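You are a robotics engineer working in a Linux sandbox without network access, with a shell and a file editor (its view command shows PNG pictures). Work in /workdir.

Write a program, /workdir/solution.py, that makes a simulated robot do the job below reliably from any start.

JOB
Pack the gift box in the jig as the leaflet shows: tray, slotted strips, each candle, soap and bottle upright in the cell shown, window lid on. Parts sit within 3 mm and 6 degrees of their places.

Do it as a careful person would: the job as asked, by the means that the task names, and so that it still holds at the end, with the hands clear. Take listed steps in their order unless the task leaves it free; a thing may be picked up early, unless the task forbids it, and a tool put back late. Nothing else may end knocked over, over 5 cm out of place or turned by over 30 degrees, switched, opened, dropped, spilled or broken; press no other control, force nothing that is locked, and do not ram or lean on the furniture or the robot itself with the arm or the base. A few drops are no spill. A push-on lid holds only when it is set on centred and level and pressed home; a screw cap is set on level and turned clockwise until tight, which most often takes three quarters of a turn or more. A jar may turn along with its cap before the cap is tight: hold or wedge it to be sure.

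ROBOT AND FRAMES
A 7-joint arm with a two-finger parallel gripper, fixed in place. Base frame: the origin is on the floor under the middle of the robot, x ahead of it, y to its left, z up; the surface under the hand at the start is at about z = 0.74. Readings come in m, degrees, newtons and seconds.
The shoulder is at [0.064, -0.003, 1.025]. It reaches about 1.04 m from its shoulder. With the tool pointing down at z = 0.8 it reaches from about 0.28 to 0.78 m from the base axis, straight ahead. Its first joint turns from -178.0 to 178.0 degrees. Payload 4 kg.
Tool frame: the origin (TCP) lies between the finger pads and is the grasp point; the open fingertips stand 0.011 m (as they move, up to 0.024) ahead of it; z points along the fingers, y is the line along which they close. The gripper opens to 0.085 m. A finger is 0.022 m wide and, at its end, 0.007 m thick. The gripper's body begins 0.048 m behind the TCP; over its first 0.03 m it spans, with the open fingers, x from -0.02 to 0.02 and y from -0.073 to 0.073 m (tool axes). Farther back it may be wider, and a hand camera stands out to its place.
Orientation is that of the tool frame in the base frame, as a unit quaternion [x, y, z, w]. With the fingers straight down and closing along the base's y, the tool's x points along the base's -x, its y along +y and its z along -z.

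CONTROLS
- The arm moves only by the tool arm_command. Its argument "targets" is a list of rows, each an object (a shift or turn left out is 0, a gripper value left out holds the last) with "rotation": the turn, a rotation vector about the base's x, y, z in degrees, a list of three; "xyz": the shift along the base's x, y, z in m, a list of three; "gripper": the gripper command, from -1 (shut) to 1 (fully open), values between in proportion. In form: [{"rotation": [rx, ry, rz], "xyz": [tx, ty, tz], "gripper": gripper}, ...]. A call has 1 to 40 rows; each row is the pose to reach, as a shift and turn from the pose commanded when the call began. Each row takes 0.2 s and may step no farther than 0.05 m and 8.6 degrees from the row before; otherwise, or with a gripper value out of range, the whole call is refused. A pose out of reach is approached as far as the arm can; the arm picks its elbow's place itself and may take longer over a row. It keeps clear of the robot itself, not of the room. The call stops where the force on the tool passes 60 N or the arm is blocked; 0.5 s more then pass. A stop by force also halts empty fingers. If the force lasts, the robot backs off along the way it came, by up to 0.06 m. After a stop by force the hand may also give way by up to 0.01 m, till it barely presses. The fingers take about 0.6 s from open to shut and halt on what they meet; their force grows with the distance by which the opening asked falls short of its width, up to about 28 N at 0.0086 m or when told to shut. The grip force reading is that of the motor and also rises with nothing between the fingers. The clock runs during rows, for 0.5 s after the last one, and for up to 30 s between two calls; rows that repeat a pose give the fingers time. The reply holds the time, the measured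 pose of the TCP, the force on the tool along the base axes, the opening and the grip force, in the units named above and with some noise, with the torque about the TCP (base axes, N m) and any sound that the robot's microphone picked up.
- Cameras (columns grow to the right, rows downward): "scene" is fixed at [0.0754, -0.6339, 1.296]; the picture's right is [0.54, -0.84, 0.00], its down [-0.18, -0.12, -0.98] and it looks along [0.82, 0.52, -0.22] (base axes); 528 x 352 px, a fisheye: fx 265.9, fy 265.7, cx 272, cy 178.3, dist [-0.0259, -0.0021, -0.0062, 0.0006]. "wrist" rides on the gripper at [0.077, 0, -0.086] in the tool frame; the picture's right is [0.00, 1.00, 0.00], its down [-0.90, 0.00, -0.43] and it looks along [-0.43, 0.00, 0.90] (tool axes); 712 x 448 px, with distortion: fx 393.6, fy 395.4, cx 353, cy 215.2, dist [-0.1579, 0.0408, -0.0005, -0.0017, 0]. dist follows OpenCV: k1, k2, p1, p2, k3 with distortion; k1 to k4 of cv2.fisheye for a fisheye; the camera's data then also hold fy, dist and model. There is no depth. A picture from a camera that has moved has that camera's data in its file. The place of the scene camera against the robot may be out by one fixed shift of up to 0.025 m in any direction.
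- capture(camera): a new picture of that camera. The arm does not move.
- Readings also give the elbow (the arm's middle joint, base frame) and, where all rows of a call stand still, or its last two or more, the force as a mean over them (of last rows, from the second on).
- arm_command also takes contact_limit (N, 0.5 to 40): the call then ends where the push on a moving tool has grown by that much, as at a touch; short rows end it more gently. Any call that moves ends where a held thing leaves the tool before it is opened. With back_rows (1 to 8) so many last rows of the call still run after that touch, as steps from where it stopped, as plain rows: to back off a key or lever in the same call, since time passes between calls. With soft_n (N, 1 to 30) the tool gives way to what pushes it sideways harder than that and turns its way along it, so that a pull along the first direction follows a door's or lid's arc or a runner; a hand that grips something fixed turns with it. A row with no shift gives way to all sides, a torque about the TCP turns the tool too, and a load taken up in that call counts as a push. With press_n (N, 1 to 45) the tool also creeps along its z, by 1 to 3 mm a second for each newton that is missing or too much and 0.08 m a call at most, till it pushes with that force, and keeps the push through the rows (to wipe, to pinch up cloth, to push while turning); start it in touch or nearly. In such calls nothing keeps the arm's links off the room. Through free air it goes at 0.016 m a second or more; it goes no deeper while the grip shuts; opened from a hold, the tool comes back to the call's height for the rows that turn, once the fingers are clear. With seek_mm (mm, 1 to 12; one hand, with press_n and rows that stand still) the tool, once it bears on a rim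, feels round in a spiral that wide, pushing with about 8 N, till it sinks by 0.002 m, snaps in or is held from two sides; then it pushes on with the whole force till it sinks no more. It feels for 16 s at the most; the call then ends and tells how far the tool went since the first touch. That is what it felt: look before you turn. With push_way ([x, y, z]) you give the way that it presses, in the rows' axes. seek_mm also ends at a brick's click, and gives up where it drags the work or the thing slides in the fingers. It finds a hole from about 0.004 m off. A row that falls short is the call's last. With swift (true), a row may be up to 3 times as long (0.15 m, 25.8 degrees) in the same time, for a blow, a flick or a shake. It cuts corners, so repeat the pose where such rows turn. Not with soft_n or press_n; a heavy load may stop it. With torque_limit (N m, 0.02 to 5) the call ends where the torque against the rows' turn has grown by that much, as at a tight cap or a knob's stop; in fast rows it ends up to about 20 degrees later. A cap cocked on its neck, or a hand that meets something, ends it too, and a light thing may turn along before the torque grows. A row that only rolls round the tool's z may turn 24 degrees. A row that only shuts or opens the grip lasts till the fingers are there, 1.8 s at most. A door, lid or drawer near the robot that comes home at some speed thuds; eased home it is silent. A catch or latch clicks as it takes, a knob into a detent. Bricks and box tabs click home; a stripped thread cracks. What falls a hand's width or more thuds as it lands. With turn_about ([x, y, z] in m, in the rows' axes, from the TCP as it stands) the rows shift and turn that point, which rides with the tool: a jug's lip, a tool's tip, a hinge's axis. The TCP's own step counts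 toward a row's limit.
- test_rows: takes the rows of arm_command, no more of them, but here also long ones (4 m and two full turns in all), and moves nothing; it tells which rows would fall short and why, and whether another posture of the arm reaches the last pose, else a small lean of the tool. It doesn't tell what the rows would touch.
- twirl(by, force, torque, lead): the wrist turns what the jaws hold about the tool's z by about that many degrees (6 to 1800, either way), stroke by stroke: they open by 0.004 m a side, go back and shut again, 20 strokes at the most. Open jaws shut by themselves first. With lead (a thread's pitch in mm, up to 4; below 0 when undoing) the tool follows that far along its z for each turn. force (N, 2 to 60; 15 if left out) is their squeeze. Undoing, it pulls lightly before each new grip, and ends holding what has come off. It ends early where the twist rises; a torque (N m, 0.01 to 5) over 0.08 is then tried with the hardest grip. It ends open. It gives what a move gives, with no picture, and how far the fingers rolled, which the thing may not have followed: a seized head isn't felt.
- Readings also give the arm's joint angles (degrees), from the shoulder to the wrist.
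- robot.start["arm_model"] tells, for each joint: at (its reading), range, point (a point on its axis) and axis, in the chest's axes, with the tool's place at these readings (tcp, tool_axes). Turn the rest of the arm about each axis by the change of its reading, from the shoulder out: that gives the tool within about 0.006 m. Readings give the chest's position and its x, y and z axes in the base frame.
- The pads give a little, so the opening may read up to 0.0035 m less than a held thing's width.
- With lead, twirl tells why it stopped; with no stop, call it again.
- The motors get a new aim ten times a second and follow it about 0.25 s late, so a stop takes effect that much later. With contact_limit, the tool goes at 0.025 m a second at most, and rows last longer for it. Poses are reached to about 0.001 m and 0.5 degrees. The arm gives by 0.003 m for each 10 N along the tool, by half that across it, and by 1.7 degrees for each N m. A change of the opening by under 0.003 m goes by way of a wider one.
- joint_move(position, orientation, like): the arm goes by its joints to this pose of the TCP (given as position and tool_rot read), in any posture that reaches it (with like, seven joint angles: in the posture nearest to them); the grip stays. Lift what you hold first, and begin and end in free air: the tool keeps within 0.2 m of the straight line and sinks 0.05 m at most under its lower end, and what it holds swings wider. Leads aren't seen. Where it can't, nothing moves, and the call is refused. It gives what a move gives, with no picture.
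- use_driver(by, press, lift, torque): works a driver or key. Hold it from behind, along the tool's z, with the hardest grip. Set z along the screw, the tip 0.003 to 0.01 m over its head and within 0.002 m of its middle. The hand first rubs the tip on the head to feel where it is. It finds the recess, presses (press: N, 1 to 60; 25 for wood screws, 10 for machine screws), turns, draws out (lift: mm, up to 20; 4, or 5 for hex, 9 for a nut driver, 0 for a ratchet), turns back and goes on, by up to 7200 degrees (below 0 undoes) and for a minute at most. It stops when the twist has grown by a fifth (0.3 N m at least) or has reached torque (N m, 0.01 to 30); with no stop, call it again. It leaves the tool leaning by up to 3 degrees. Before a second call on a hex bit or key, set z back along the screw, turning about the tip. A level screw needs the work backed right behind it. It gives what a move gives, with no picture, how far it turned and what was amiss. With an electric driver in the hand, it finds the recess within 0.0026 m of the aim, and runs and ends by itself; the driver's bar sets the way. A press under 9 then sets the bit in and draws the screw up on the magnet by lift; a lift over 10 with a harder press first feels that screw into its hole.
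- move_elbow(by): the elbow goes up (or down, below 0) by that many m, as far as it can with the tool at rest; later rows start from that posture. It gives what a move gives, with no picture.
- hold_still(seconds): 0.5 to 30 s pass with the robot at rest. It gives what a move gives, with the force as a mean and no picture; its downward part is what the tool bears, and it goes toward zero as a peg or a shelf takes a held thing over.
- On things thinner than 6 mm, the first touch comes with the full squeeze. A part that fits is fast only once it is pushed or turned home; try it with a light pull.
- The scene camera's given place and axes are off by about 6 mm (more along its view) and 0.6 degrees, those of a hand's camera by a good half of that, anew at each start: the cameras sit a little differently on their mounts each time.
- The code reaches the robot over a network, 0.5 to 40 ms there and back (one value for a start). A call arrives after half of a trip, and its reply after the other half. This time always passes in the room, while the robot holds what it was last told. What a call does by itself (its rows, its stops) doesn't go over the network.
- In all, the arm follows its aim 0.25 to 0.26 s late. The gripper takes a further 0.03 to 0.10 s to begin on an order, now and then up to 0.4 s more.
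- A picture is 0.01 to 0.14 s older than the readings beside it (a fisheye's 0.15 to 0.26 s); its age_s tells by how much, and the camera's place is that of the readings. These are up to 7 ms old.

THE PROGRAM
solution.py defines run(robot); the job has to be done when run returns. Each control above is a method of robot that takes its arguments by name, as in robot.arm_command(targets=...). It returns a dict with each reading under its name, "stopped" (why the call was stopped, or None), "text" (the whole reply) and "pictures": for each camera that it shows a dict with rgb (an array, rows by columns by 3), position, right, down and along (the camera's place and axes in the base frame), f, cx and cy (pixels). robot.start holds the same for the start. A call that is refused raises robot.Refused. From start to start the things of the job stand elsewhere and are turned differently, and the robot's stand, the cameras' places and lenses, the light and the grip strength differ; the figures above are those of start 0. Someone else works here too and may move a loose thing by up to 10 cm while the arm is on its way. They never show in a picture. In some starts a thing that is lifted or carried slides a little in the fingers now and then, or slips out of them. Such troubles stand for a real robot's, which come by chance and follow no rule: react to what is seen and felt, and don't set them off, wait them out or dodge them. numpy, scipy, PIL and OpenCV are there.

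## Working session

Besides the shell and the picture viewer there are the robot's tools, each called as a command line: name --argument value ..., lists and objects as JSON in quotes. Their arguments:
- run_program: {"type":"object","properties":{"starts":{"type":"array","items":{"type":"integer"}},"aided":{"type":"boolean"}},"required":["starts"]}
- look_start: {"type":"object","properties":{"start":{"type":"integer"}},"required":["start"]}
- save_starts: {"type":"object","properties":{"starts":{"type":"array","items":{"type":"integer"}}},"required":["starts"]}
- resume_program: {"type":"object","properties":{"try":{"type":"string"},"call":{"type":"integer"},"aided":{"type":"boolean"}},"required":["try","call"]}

Start 0 reads:
time: 0.0
position: [0.3495, 0.3505, 1.0657]
tool_rot: [0.0, 1.0, 0.001, 0.0]
wrist_force: [0.2, 0.1, 0.5]
moment: [0.01, -0.01, -0.03]
gripper_width: 0.0853
grasp_force: 0.1
joint angles: [50.4, 19.9, 0.2, 78.4, -0.1, 81.7, 129.8]
elbow: [0.1567, 0.1054, 1.4195]
chest position: [-0.0, -0.0001, 1.0247]
chest axes: [[1.0, 0.0, 0.0], [0.0, 1.0, 0.0], [0.0, 0.0, 1.0]]
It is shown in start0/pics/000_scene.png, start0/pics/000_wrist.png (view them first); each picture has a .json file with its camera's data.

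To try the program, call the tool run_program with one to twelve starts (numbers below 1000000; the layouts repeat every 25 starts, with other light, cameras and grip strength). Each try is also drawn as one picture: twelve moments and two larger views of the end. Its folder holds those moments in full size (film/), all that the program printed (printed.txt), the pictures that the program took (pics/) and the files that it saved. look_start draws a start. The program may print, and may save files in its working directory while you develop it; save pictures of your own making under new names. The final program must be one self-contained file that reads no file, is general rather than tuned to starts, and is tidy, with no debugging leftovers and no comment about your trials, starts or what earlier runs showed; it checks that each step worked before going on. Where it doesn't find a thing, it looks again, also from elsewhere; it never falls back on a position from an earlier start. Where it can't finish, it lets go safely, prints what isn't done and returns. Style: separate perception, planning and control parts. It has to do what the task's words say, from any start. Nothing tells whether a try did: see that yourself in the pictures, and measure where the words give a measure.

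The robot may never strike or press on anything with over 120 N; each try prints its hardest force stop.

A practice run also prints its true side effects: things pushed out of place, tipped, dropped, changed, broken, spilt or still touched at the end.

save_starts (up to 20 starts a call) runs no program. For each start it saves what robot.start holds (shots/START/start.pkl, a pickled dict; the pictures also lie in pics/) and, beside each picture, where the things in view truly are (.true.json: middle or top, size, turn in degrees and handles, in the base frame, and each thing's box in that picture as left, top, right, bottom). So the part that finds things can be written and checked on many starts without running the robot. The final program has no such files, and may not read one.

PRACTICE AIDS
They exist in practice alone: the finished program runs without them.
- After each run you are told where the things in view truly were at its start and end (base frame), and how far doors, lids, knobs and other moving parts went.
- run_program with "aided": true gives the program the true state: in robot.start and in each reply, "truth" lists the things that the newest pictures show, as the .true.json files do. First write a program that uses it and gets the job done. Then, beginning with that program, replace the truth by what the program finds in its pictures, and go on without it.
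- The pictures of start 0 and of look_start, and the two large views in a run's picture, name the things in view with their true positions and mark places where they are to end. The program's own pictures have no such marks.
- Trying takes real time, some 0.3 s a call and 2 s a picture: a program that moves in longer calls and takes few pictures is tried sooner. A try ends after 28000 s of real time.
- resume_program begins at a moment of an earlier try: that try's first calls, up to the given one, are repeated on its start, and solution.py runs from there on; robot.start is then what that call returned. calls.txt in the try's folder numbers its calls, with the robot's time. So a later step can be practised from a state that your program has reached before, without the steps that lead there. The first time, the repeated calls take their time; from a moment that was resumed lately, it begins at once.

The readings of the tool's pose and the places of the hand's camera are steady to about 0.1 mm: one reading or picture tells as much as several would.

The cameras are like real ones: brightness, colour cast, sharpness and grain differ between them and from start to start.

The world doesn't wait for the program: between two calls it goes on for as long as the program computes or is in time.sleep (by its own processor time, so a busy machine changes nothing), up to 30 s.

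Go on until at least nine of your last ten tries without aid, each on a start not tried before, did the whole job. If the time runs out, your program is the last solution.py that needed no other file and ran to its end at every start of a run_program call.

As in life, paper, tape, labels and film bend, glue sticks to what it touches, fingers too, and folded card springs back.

```bash
cd /workdir; ls -laR . | head -50; cat start0/pics/*.json; nproc; free -g; python3 -c "import cv2, numpy, scipy; print(cv2.__version__, numpy.__version__, scipy.__version__)"; pip list 2>/dev/null
```

```text
.:
total 16
drwxr-xr-x  4 agent agent 4096 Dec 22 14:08 .
drwxr-xr-x 22 root  root  4096 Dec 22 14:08 ..
drwxr-xr-x  2 agent agent 4096 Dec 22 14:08 pics
drwxr-xr-x  3 agent agent 4096 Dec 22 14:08 start0

./pics:
total 8
drwxr-xr-x 2 agent agent 4096 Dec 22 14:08 .
drwxr-xr-x 4 agent agent 4096 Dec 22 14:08 ..

./start0:
total 12
drwxr-xr-x 3 agent agent 4096 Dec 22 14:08 .
drwxr-xr-x 4 agent agent 4096 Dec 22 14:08 ..
drwxr-xr-x 2 agent agent 4096 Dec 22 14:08 pics

./start0/pics:
total 628
drwxr-xr-x 2 agent agent   4096 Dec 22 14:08 .
drwxr-xr-x 3 agent agent   4096 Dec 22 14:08 ..
-rw-r--r-- 1 agent agent    275 Jan  1  1970 000_scene.json
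-rw-r--r-- 1 agent agent 263245 Jan  1  1970 000_scene.png
-rw-r--r-- 1 agent agent    274 Jan  1  1970 000_wrist.json
-rw-r--r-- 1 agent agent 357941 Jan  1  1970 000_wrist.png
{"position": [0.0754, -0.6339, 1.296], "right": [0.5357, -0.8444, 0.0], "down": [-0.185, -0.1174, -0.9757], "along": [0.8239, 0.5226, -0.2191], "f": 265.9, "cx": 272.0, "cy": 178.3, "fy": 265.7, "dist": [-0.0259, -0.0021, -0.0062, 0.0006], "model": "fisheye", "age_s": 0.162}{"position": [0.2725, 0.3499, 1.1512], "right": [0.001, 1.0, 0.0015], "down": [0.9018, -0.0016, 0.4322], "along": [0.4322, 0.0009, -0.9018], "f": 393.6, "cx": 353.0, "cy": 215.2, "fy": 395.4, "dist": [-0.1579, 0.0408, -0.0005, -0.0017, 0], "model": "radial", "age_s": 0.041}2
               total        used        free      shared  buff/cache   available
Mem:               3           0           3           0           0           3
Swap:              0           0           0
4.12.0 2.3.5 1.16.1
```

View /workdir/start0/pics/000_scene.png

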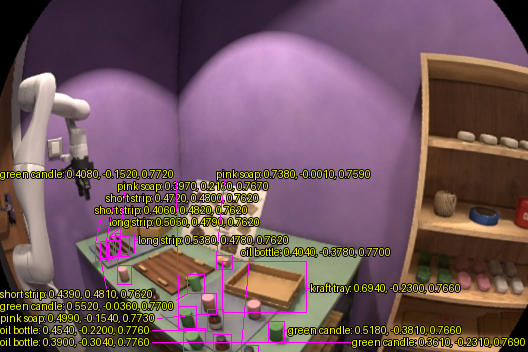

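View /workdir/start0/pics/000_wrist.png

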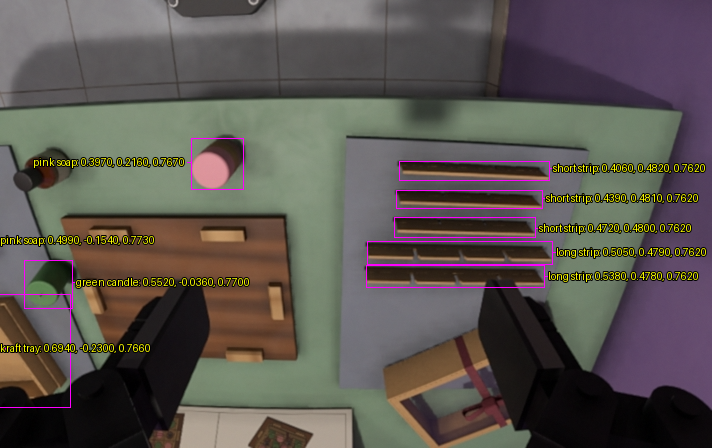

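save_starts --starts '[0,1,2,3,4,5,6,7,8,9,10,11]'

```text
shots/0: start.pkl, pics/000_scene.true.json, pics/000_wrist.true.json
shots/1: start.pkl, pics/000_scene.true.json, pics/000_wrist.true.json
shots/2: start.pkl, pics/000_scene.true.json, pics/000_wrist.true.json
shots/3: start.pkl, pics/000_scene.true.json, pics/000_wrist.true.json
shots/4: start.pkl, pics/000_scene.true.json, pics/000_wrist.true.json
shots/5: start.pkl, pics/000_scene.true.json, pics/000_wrist.true.json
shots/6: start.pkl, pics/000_scene.true.json, pics/000_wrist.true.json
shots/7: start.pkl, pics/000_scene.true.json, pics/000_wrist.true.json
shots/8: start.pkl, pics/000_scene.true.json, pics/000_wrist.true.json
shots/9: start.pkl, pics/000_scene.true.json, pics/000_wrist.true.json
shots/10: start.pkl, pics/000_scene.true.json, pics/000_wrist.true.json
shots/11: start.pkl, pics/000_scene.true.json, pics/000_wrist.true.json
```

look_start --start 1

```text
time: 0.0
position: [0.3569, 0.2896, 1.0751]
tool_rot: [0.001, 1.0, 0.001, 0.0]
wrist_force: [0.9, -0.1, 0.8]
moment: [0.0, -0.02, 0.03]
gripper_width: 0.085
grasp_force: 0.1
joint angles: [41.3, 14.4, -3.7, 84.4, 0.9, 81.2, 134.9]
elbow: [0.1416, 0.0635, 1.4344]
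chest position: [0.0001, 0.0002, 1.0247]
chest axes: [[1.0, -0.0004, 0.0], [0.0004, 1.0, 0.0], [0.0, 0.0, 1.0]]
pictures: runs/002_start1/pics/000_scene.png, runs/002_start1/pics/000_wrist.png
```

```bash
cd /workdir; cat shots/0/pics/000_scene.true.json; echo; cat shots/0/pics/000_wrist.true.json; echo; ls -R shots/0 runs; python3 -c "
import pickle
d=pickle.load(open('shots/0/start.pkl','rb'))
for k,v in d.items():
    if k=='pictures':
        for c,p in v.items(): print(c,{a:(b if a!='rgb' else b.shape) for a,b in p.items()})
    else: print(k,v)
"
```

```text
{"time_s": 0.0, "things": [{"name": "kraft tray", "centre": [0.694, -0.23, 0.766], "size": [0.227, 0.168, 0.04], "yaw": -82.0, "tilt": 0, "foot_top_z": [0.746, 0.786], "box": [222, 261, 306, 312]}, {"name": "long strip", "centre": [0.505, 0.479, 0.762], "size": [0.214, 0.003, 0.036], "yaw": -92.0, "tilt": 0, "foot_top_z": [0.744, 0.78], "box": [109, 236, 129, 256]}, {"name": "long strip", "centre": [0.538, 0.478, 0.762], "size": [0.214, 0.003, 0.036], "yaw": -92.0, "tilt": 0, "foot_top_z": [0.744, 0.78], "box": [115, 233, 134, 253]}, {"name": "short strip", "centre": [0.406, 0.482, 0.762], "size": [0.155, 0.003, 0.036], "yaw": -92.0, "tilt": 0, "foot_top_z": [0.744, 0.78], "box": [95, 243, 108, 261]}, {"name": "short strip", "centre": [0.439, 0.481, 0.762], "size": [0.155, 0.003, 0.036], "yaw": -92.0, "tilt": 0, "foot_top_z": [0.744, 0.78], "box": [100, 241, 113, 258]}, {"name": "short strip", "centre": [0.472, 0.48, 0.762], "size": [0.155, 0.003, 0.036], "yaw": -92.0, "tilt": 0, "foot_top_z": [0.744, 0.78], "box": [106, 240, 120, 256]}, {"name": "green candle", "centre": [0.552, -0.036, 0.77], "size": [0.038, 0.038, 0.052], "yaw": 55.0, "tilt": 16, "foot_top_z": [0.738, 0.802], "box": [187, 274, 204, 293]},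 {"name": "oil bottle", "centre": [0.39, -0.304, 0.776], "size": [0.038, 0.038, 0.06], "yaw": -119.0, "tilt": 0, "foot_top_z": [0.746, 0.806], "box": [213, 334, 231, 358]}, {"name": "pink soap", "centre": [0.499, -0.154, 0.773], "size": [0.038, 0.038, 0.054], "yaw": 57.0, "tilt": 0, "foot_top_z": [0.746, 0.8], "box": [201, 293, 216, 314]}, {"name": "green candle", "centre": [0.518, -0.381, 0.766], "size": [0.038, 0.038, 0.052], "yaw": -50.0, "tilt": 0, "foot_top_z": [0.74, 0.792], "box": [268, 321, 284, 342]}, {"name": "oil bottle", "centre": [0.454, -0.22, 0.776], "size": [0.038, 0.038, 0.06], "yaw": -3.0, "tilt": 0, "foot_top_z": [0.746, 0.806], "box": [207, 309, 223, 331]}, {"name": "pink soap", "centre": [0.397, 0.216, 0.767], "size": [0.038, 0.038, 0.054], "yaw": 58.0, "tilt": 0, "foot_top_z": [0.74, 0.794], "box": [117, 265, 131, 284]}, {"name": "green candle", "centre": [0.361, -0.231, 0.769], "size": [0.038, 0.038, 0.052], "yaw": -121.0, "tilt": 12, "foot_top_z": [0.738, 0.799], "box": [183, 328, 205, 351]}, {"name": "oil bottle", "centre": [0.404, -0.378, 0.77], "size": [0.038, 0.038, 0.06], "yaw": 72.0, "tilt": 0, "foot_top_z": [0.74, 0.8], "box": [241, 345, 258, 368]}, {"name": "pink soap", "centre": [0.738, -0.001, 0.759], "size": [0.038, 0.038, 0.054], "yaw": 179.0, "tilt": 90, "foot_top_z": [0.736, 0.782], "box": [216, 255, 232, 269]}, {"name": "green candle", "centre": [0.408, -0.152, 0.772], "size": [0.038, 0.038, 0.052], "yaw": -90.0, "tilt": 0, "foot_top_z": [0.746, 0.798], "box": [178, 306, 196, 329]}]}
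{"time_s": 0.0, "things": [{"name": "kraft tray", "centre": [0.694, -0.23, 0.766], "size": [0.227, 0.168, 0.04], "yaw": -82.0, "tilt": 0, "foot_top_z": [0.746, 0.786], "box": [-29, 294, 70, 407]}, {"name": "long strip", "centre": [0.505, 0.479, 0.762], "size": [0.214, 0.003, 0.036], "yaw": -92.0, "tilt": 0, "foot_top_z": [0.744, 0.78], "box": [367, 241, 552, 264]}, {"name": "long strip", "centre": [0.538, 0.478, 0.762], "size": [0.214, 0.003, 0.036], "yaw": -92.0, "tilt": 0, "foot_top_z": [0.744, 0.78], "box": [366, 265, 544, 287]}, {"name": "short strip", "centre": [0.406, 0.482, 0.762], "size": [0.155, 0.003, 0.036], "yaw": -92.0, "tilt": 0, "foot_top_z": [0.744, 0.78], "box": [399, 161, 549, 180]}, {"name": "short strip", "centre": [0.439, 0.481, 0.762], "size": [0.155, 0.003, 0.036], "yaw": -92.0, "tilt": 0, "foot_top_z": [0.744, 0.78], "box": [396, 190, 542, 208]}, {"name": "short strip", "centre": [0.472, 0.48, 0.762], "size": [0.155, 0.003, 0.036], "yaw": -92.0, "tilt": 0, "foot_top_z": [0.744, 0.78], "box": [394, 217, 535, 237]}, {"name": "green candle", "centre": [0.552, -0.036, 0.77], "size": [0.038, 0.038, 0.052], "yaw": 55.0, "tilt": 16, "foot_top_z": [0.738, 0.802], "box": [24, 260, 72, 308]}, {"name": "oil bottle", "centre": [0.39, -0.304, 0.776], "size": [0.038, 0.038, 0.06], "yaw": -119.0, "tilt": 0, "foot_top_z": [0.746, 0.806]}, {"name": "pink soap", "centre": [0.499, -0.154, 0.773], "size": [0.038, 0.038, 0.054], "yaw": 57.0, "tilt": 0, "foot_top_z": [0.746, 0.8], "box": [-30, 225, -16, 256]}, {"name": "green candle", "centre": [0.518, -0.381, 0.766], "size": [0.038, 0.038, 0.052], "yaw": -50.0, "tilt": 0, "foot_top_z": [0.74, 0.792]}, {"name": "oil bottle", "centre": [0.454, -0.22, 0.776], "size": [0.038, 0.038, 0.06], "yaw": -3.0, "tilt": 0, "foot_top_z":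 [0.746, 0.806]}, {"name": "pink soap", "centre": [0.397, 0.216, 0.767], "size": [0.038, 0.038, 0.054], "yaw": 58.0, "tilt": 0, "foot_top_z": [0.74, 0.794], "box": [191, 138, 243, 189]}, {"name": "green candle", "centre": [0.361, -0.231, 0.769], "size": [0.038, 0.038, 0.052], "yaw": -121.0, "tilt": 12, "foot_top_z": [0.738, 0.799]}, {"name": "oil bottle", "centre": [0.404, -0.378, 0.77], "size": [0.038, 0.038, 0.06], "yaw": 72.0, "tilt": 0, "foot_top_z": [0.74, 0.8]}, {"name": "pink soap", "centre": [0.738, -0.001, 0.759], "size": [0.038, 0.038, 0.054], "yaw": 179.0, "tilt": 90, "foot_top_z": [0.736, 0.782]}, {"name": "green candle", "centre": [0.408, -0.152, 0.772], "size": [0.038, 0.038, 0.052], "yaw": -90.0, "tilt": 0, "foot_top_z": [0.746, 0.798]}]}
runs:
002_start1

runs/002_start1:
pics

runs/002_start1/pics:
000_scene.json
000_scene.png
000_wrist.json
000_wrist.png

shots/0:
pics
start.pkl

shots/0/pics:
000_scene.json
000_scene.png
000_scene.true.json
000_wrist.json
000_wrist.png
000_wrist.true.json
stopped None
text time: 0.0
position: [0.3495, 0.3505, 1.0657]
tool_rot: [0.0, 1.0, 0.001, 0.0]
wrist_force: [0.2, 0.1, 0.5]
moment: [0.01, -0.01, -0.03]
gripper_width: 0.0853
grasp_force: 0.1
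joint angles: [50.4, 19.9, 0.2, 78.4, -0.1, 81.7, 129.8]
elbow: [0.1567, 0.1054, 1.4195]
chest position: [-0.0, -0.0001, 1.0247]
chest axes: [[1.0, 0.0, 0.0], [0.0, 1.0, 0.0], [0.0, 0.0, 1.0]]
time 0.0
position [0.3495, 0.3505, 1.0657]
tool_rot [0.0, 1.0, 0.001, 0.0]
wrist_force [0.2, 0.1, 0.5]
moment [0.01, -0.01, -0.03]
gripper_width 0.0853
grasp_force 0.1
joint angles [50.4, 19.9, 0.2, 78.4, -0.1, 81.7, 129.8]
elbow [0.1567, 0.1054, 1.4195]
chest position [-0.0, -0.0001, 1.0247]
chest axes [[1.0, 0.0, 0.0], [0.0, 1.0, 0.0], [0.0, 0.0, 1.0]]
scene {'position': array([ 0.0754, -0.6339,  1.296 ]), 'right': array([ 0.5357, -0.8444,  0.    ]), 'down': array([-0.185 , -0.1174, -0.9757]), 'along': array([ 0.8239,  0.5226, -0.2191]), 'f': 265.9, 'cx': 272.0, 'cy': 178.3, 'fy': 265.7, 'dist': array([-0.0259, -0.0021, -0.0062,  0.0006]), 'model': 'fisheye', 'age_s': 0.162, 'rgb': (352, 528, 3)}
wrist {'position': array([0.2725, 0.3499, 1.1512]), 'right': array([0.001 , 1.    , 0.0015]), 'down': array([ 0.9018, -0.0016,  0.4322]), 'along': array([ 4.322e-01,  9.000e-04, -9.018e-01]), 'f': 393.6, 'cx': 353.0, 'cy': 215.2, 'fy': 395.4, 'dist': array([-0.1579,  0.0408, -0.0005, -0.0017,  0.    ]), 'model': 'radial', 'age_s': 0.041, 'rgb': (448, 712, 3)}
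arm_model {'at': [50.37, 19.88, 0.16, 78.38, -0.07, 81.68, 129.78], 'range': [[-175.0, 175.0], [-126.0, 126.0], [-175.0, 175.0], [2.0, 145.0], [-175.0, 175.0], [-117.0, 117.0], [-175.0, 175.0]], 'point': [[0.06, 0.0, -0.1284], [0.0641, -0.0034, 0.0], [0.1147, 0.0476, 0.1978], [0.1554, 0.1068, 0.3957], [0.2825, 0.2694, 0.3658], [0.3494, 0.35, 0.3505], [0.3494, 0.3503, 0.1831]], 'axis': [[0.0, 0.0, 1.0], [-0.7702, 0.6378, 0.0], [-0.2168, -0.2619, -0.9404], [-0.7685, 0.6398, -0.001], [-0.6333, -0.7605, 0.1436], [-0.7684, 0.6399, 0.0002], [-0.0006, -0.001, 1.0]], 'slides': [False, False, False, False, False, False, False], 'tcp': [0.3495, 0.3505, 0.041], 'tool_axes': [[-1.0, 0.0, -0.0006], [0.0, 1.0, 0.001], [0.0006, 0.001, -1.0]]}
```

View /workdir/runs/002_start1/pics/000_wrist.png

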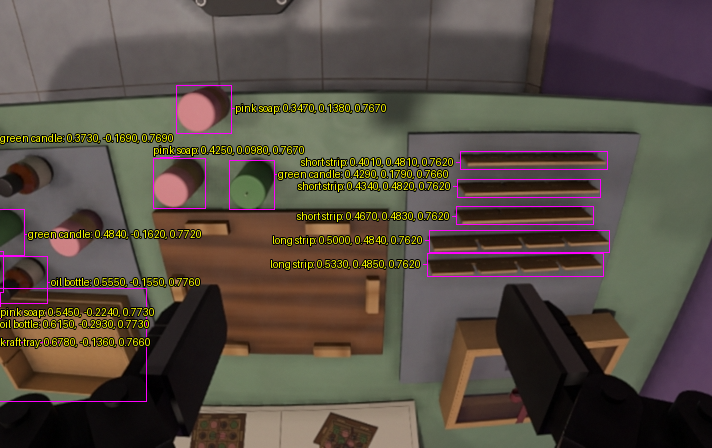

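View /workdir/runs/002_start1/pics/000_scene.png

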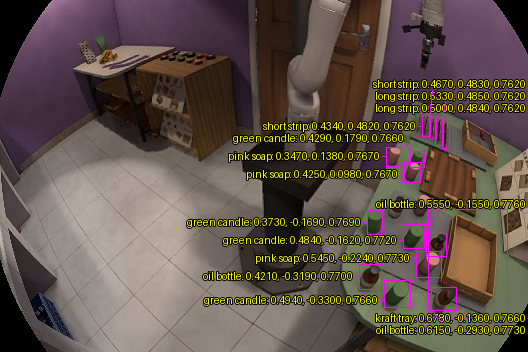

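```bash
cd /workdir; mkdir -p v; cat > mont.py <<'E'
import sys, cv2, numpy as np
def mont(files, out, cols=3, scale=1.0):
    ims=[cv2.imread(f) if isinstance(f,str) else f for f in files]
    ims=[cv2.resize(i,None,fx=scale,fy=scale,interpolation=cv2.INTER_AREA if scale<1 else cv2.INTER_CUBIC) for i in ims]
    h=max(i.shape[0] for i in ims); w=max(i.shape[1] for i in ims)
    rows=(len(ims)+cols-1)//cols
    M=np.zeros((rows*h,cols*w,3),np.uint8)
    for k,i in enumerate(ims):
        M[k//cols*h:k//cols*h+i.shape[0],k%cols*w:k%cols*w+i.shape[1]]=i
    cv2.imwrite(out,M)
if __name__=='__main__':
    mont(sys.argv[4:],sys.argv[1],int(sys.argv[2]),float(sys.argv[3]))
E
python3 mont.py v/a.png 3 0.9 shots/{0,1,2,3,4,5,6,7,8,9,10,11}/pics/000_wrist.png;python3 mont.py v/b.png 3 1 shots/{0,1,2,3,4,5,6,7,8,9,10,11}/pics/000_scene.png
```

```text
(no output)
```

View /workdir/v/a.png

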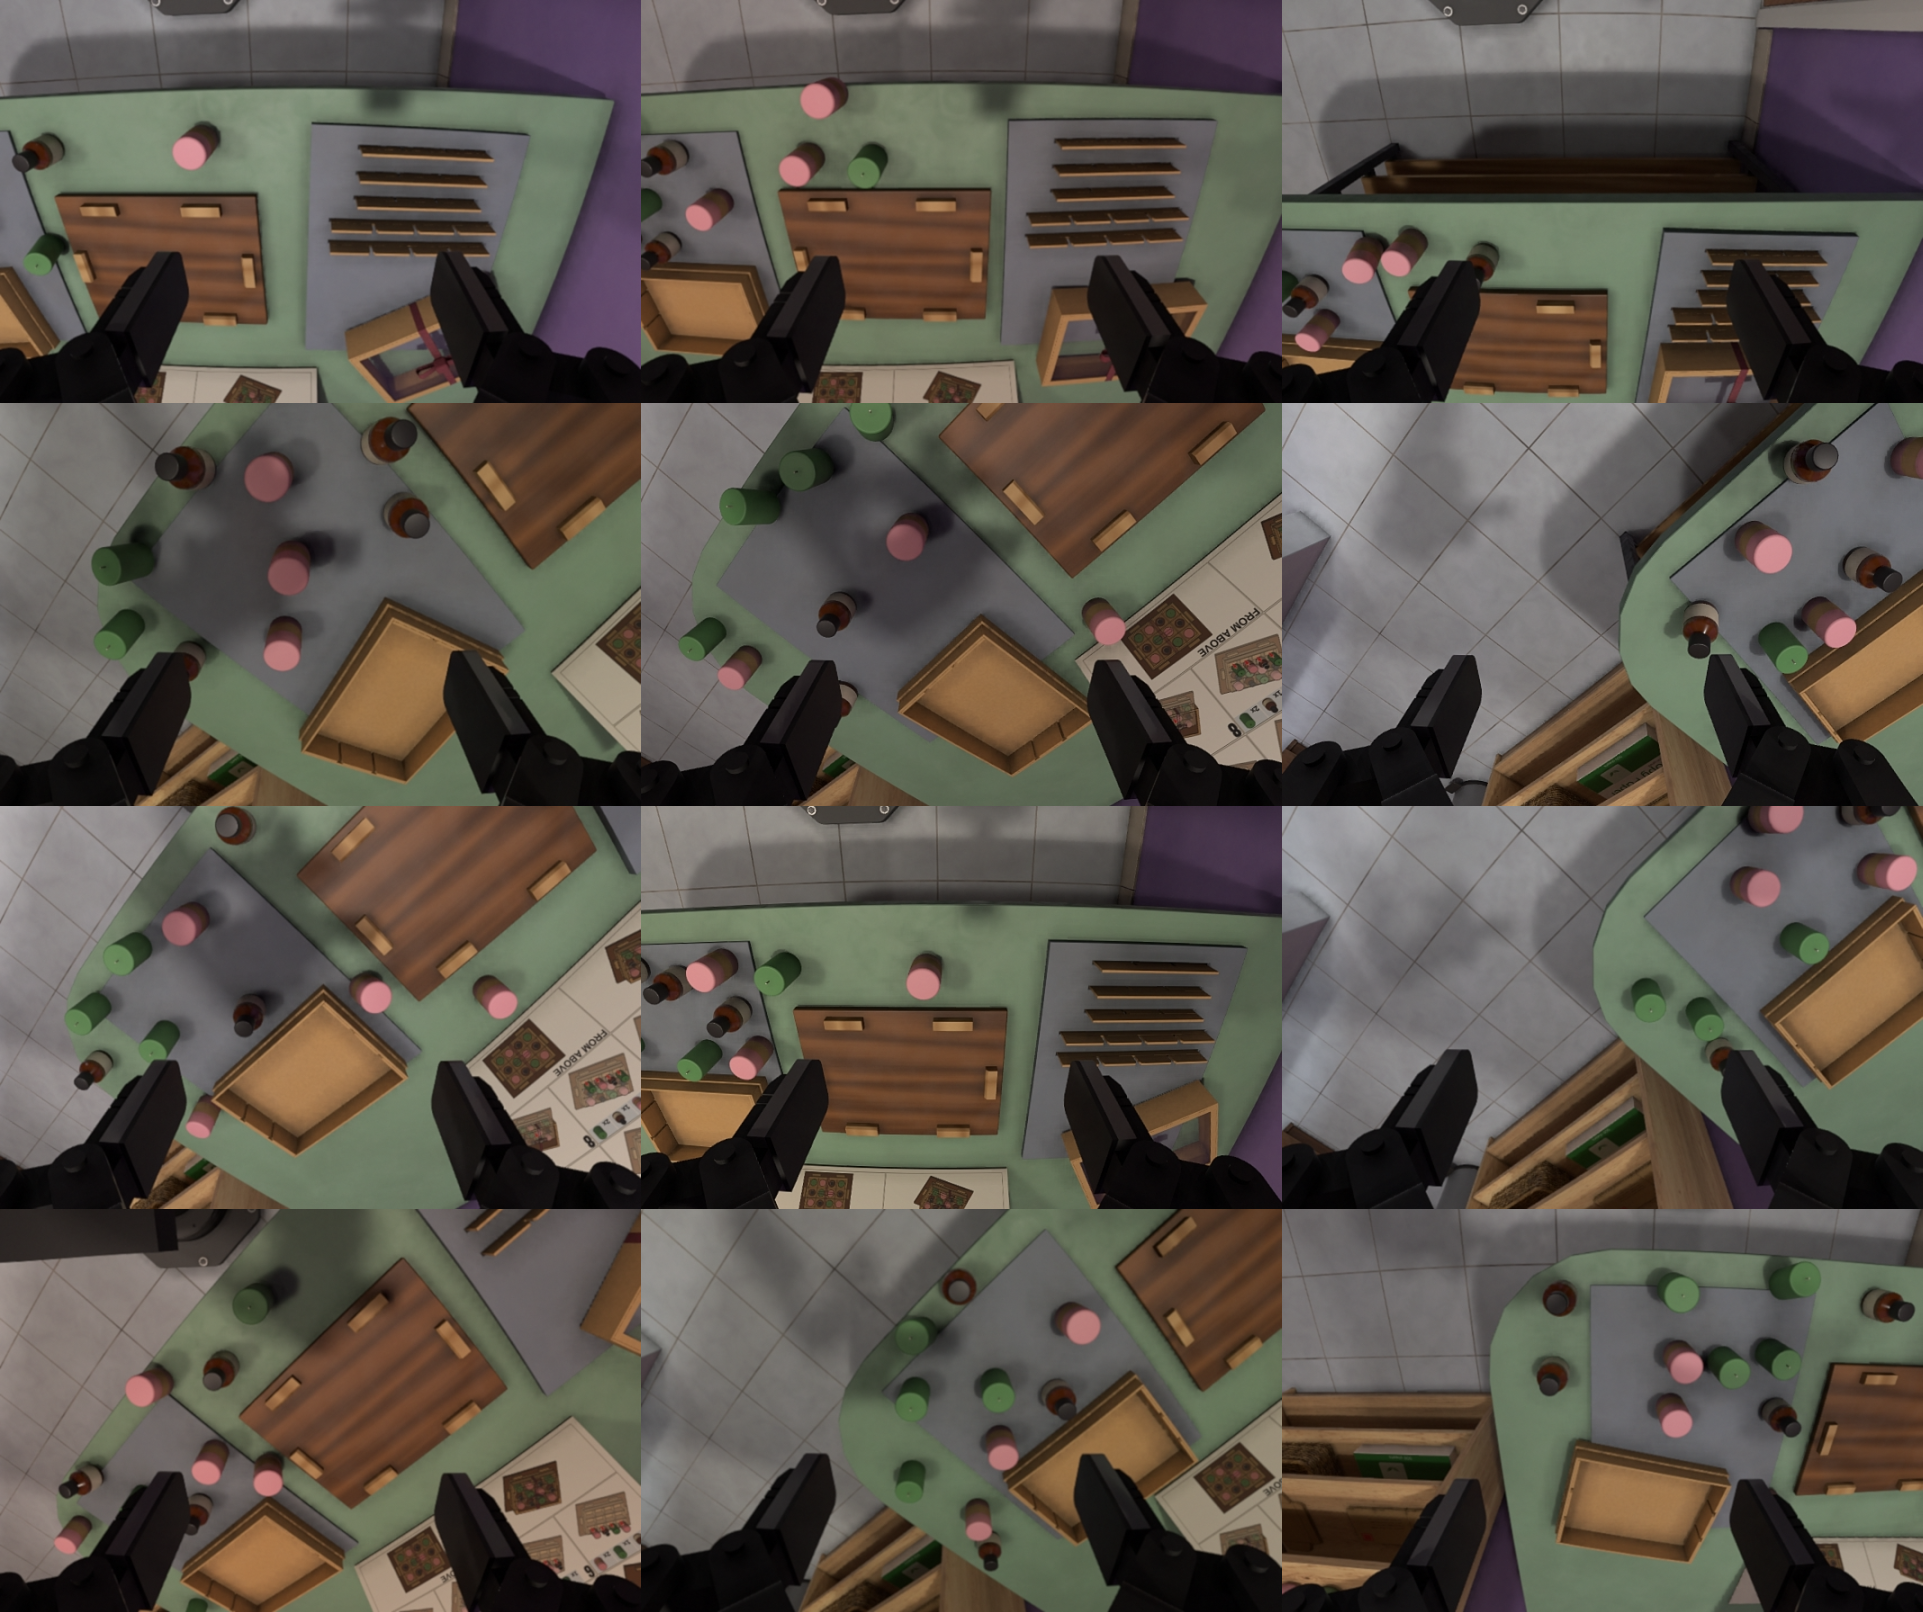

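View /workdir/v/b.png

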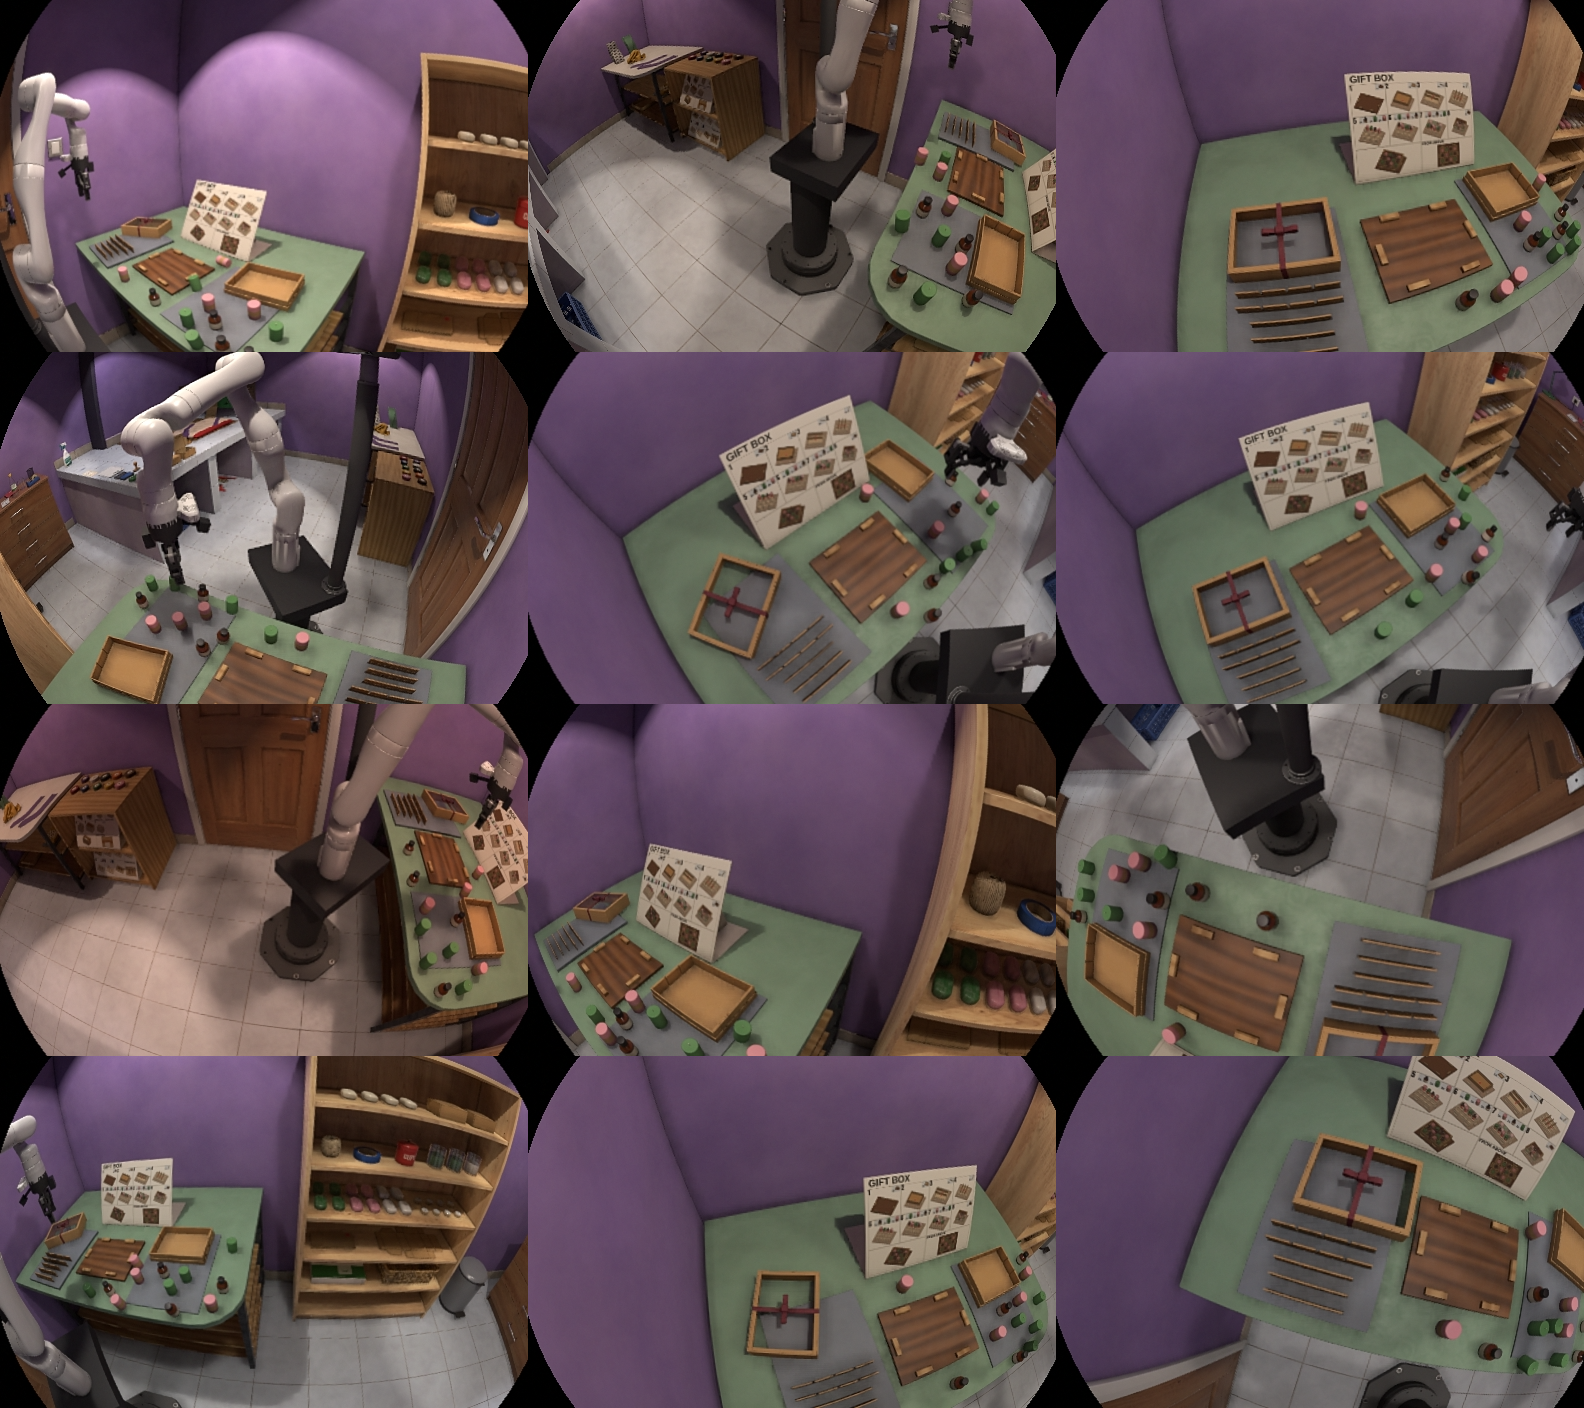

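save_starts --starts '[12,13,14,15,16,17,18,19,20,21,22,23,24]'

```text
shots/12: start.pkl, pics/000_scene.true.json, pics/000_wrist.true.json
shots/13: start.pkl, pics/000_scene.true.json, pics/000_wrist.true.json
shots/14: start.pkl, pics/000_scene.true.json, pics/000_wrist.true.json
shots/15: start.pkl, pics/000_scene.true.json, pics/000_wrist.true.json
shots/16: start.pkl, pics/000_scene.true.json, pics/000_wrist.true.json
shots/17: start.pkl, pics/000_scene.true.json, pics/000_wrist.true.json
shots/18: start.pkl, pics/000_scene.true.json, pics/000_wrist.true.json
shots/19: start.pkl, pics/000_scene.true.json, pics/000_wrist.true.json
shots/20: start.pkl, pics/000_scene.true.json, pics/000_wrist.true.json
shots/21: start.pkl, pics/000_scene.true.json, pics/000_wrist.true.json
shots/22: start.pkl, pics/000_scene.true.json, pics/000_wrist.true.json
shots/23: start.pkl, pics/000_scene.true.json, pics/000_wrist.true.json
shots/24: start.pkl, pics/000_scene.true.json, pics/000_wrist.true.json
```

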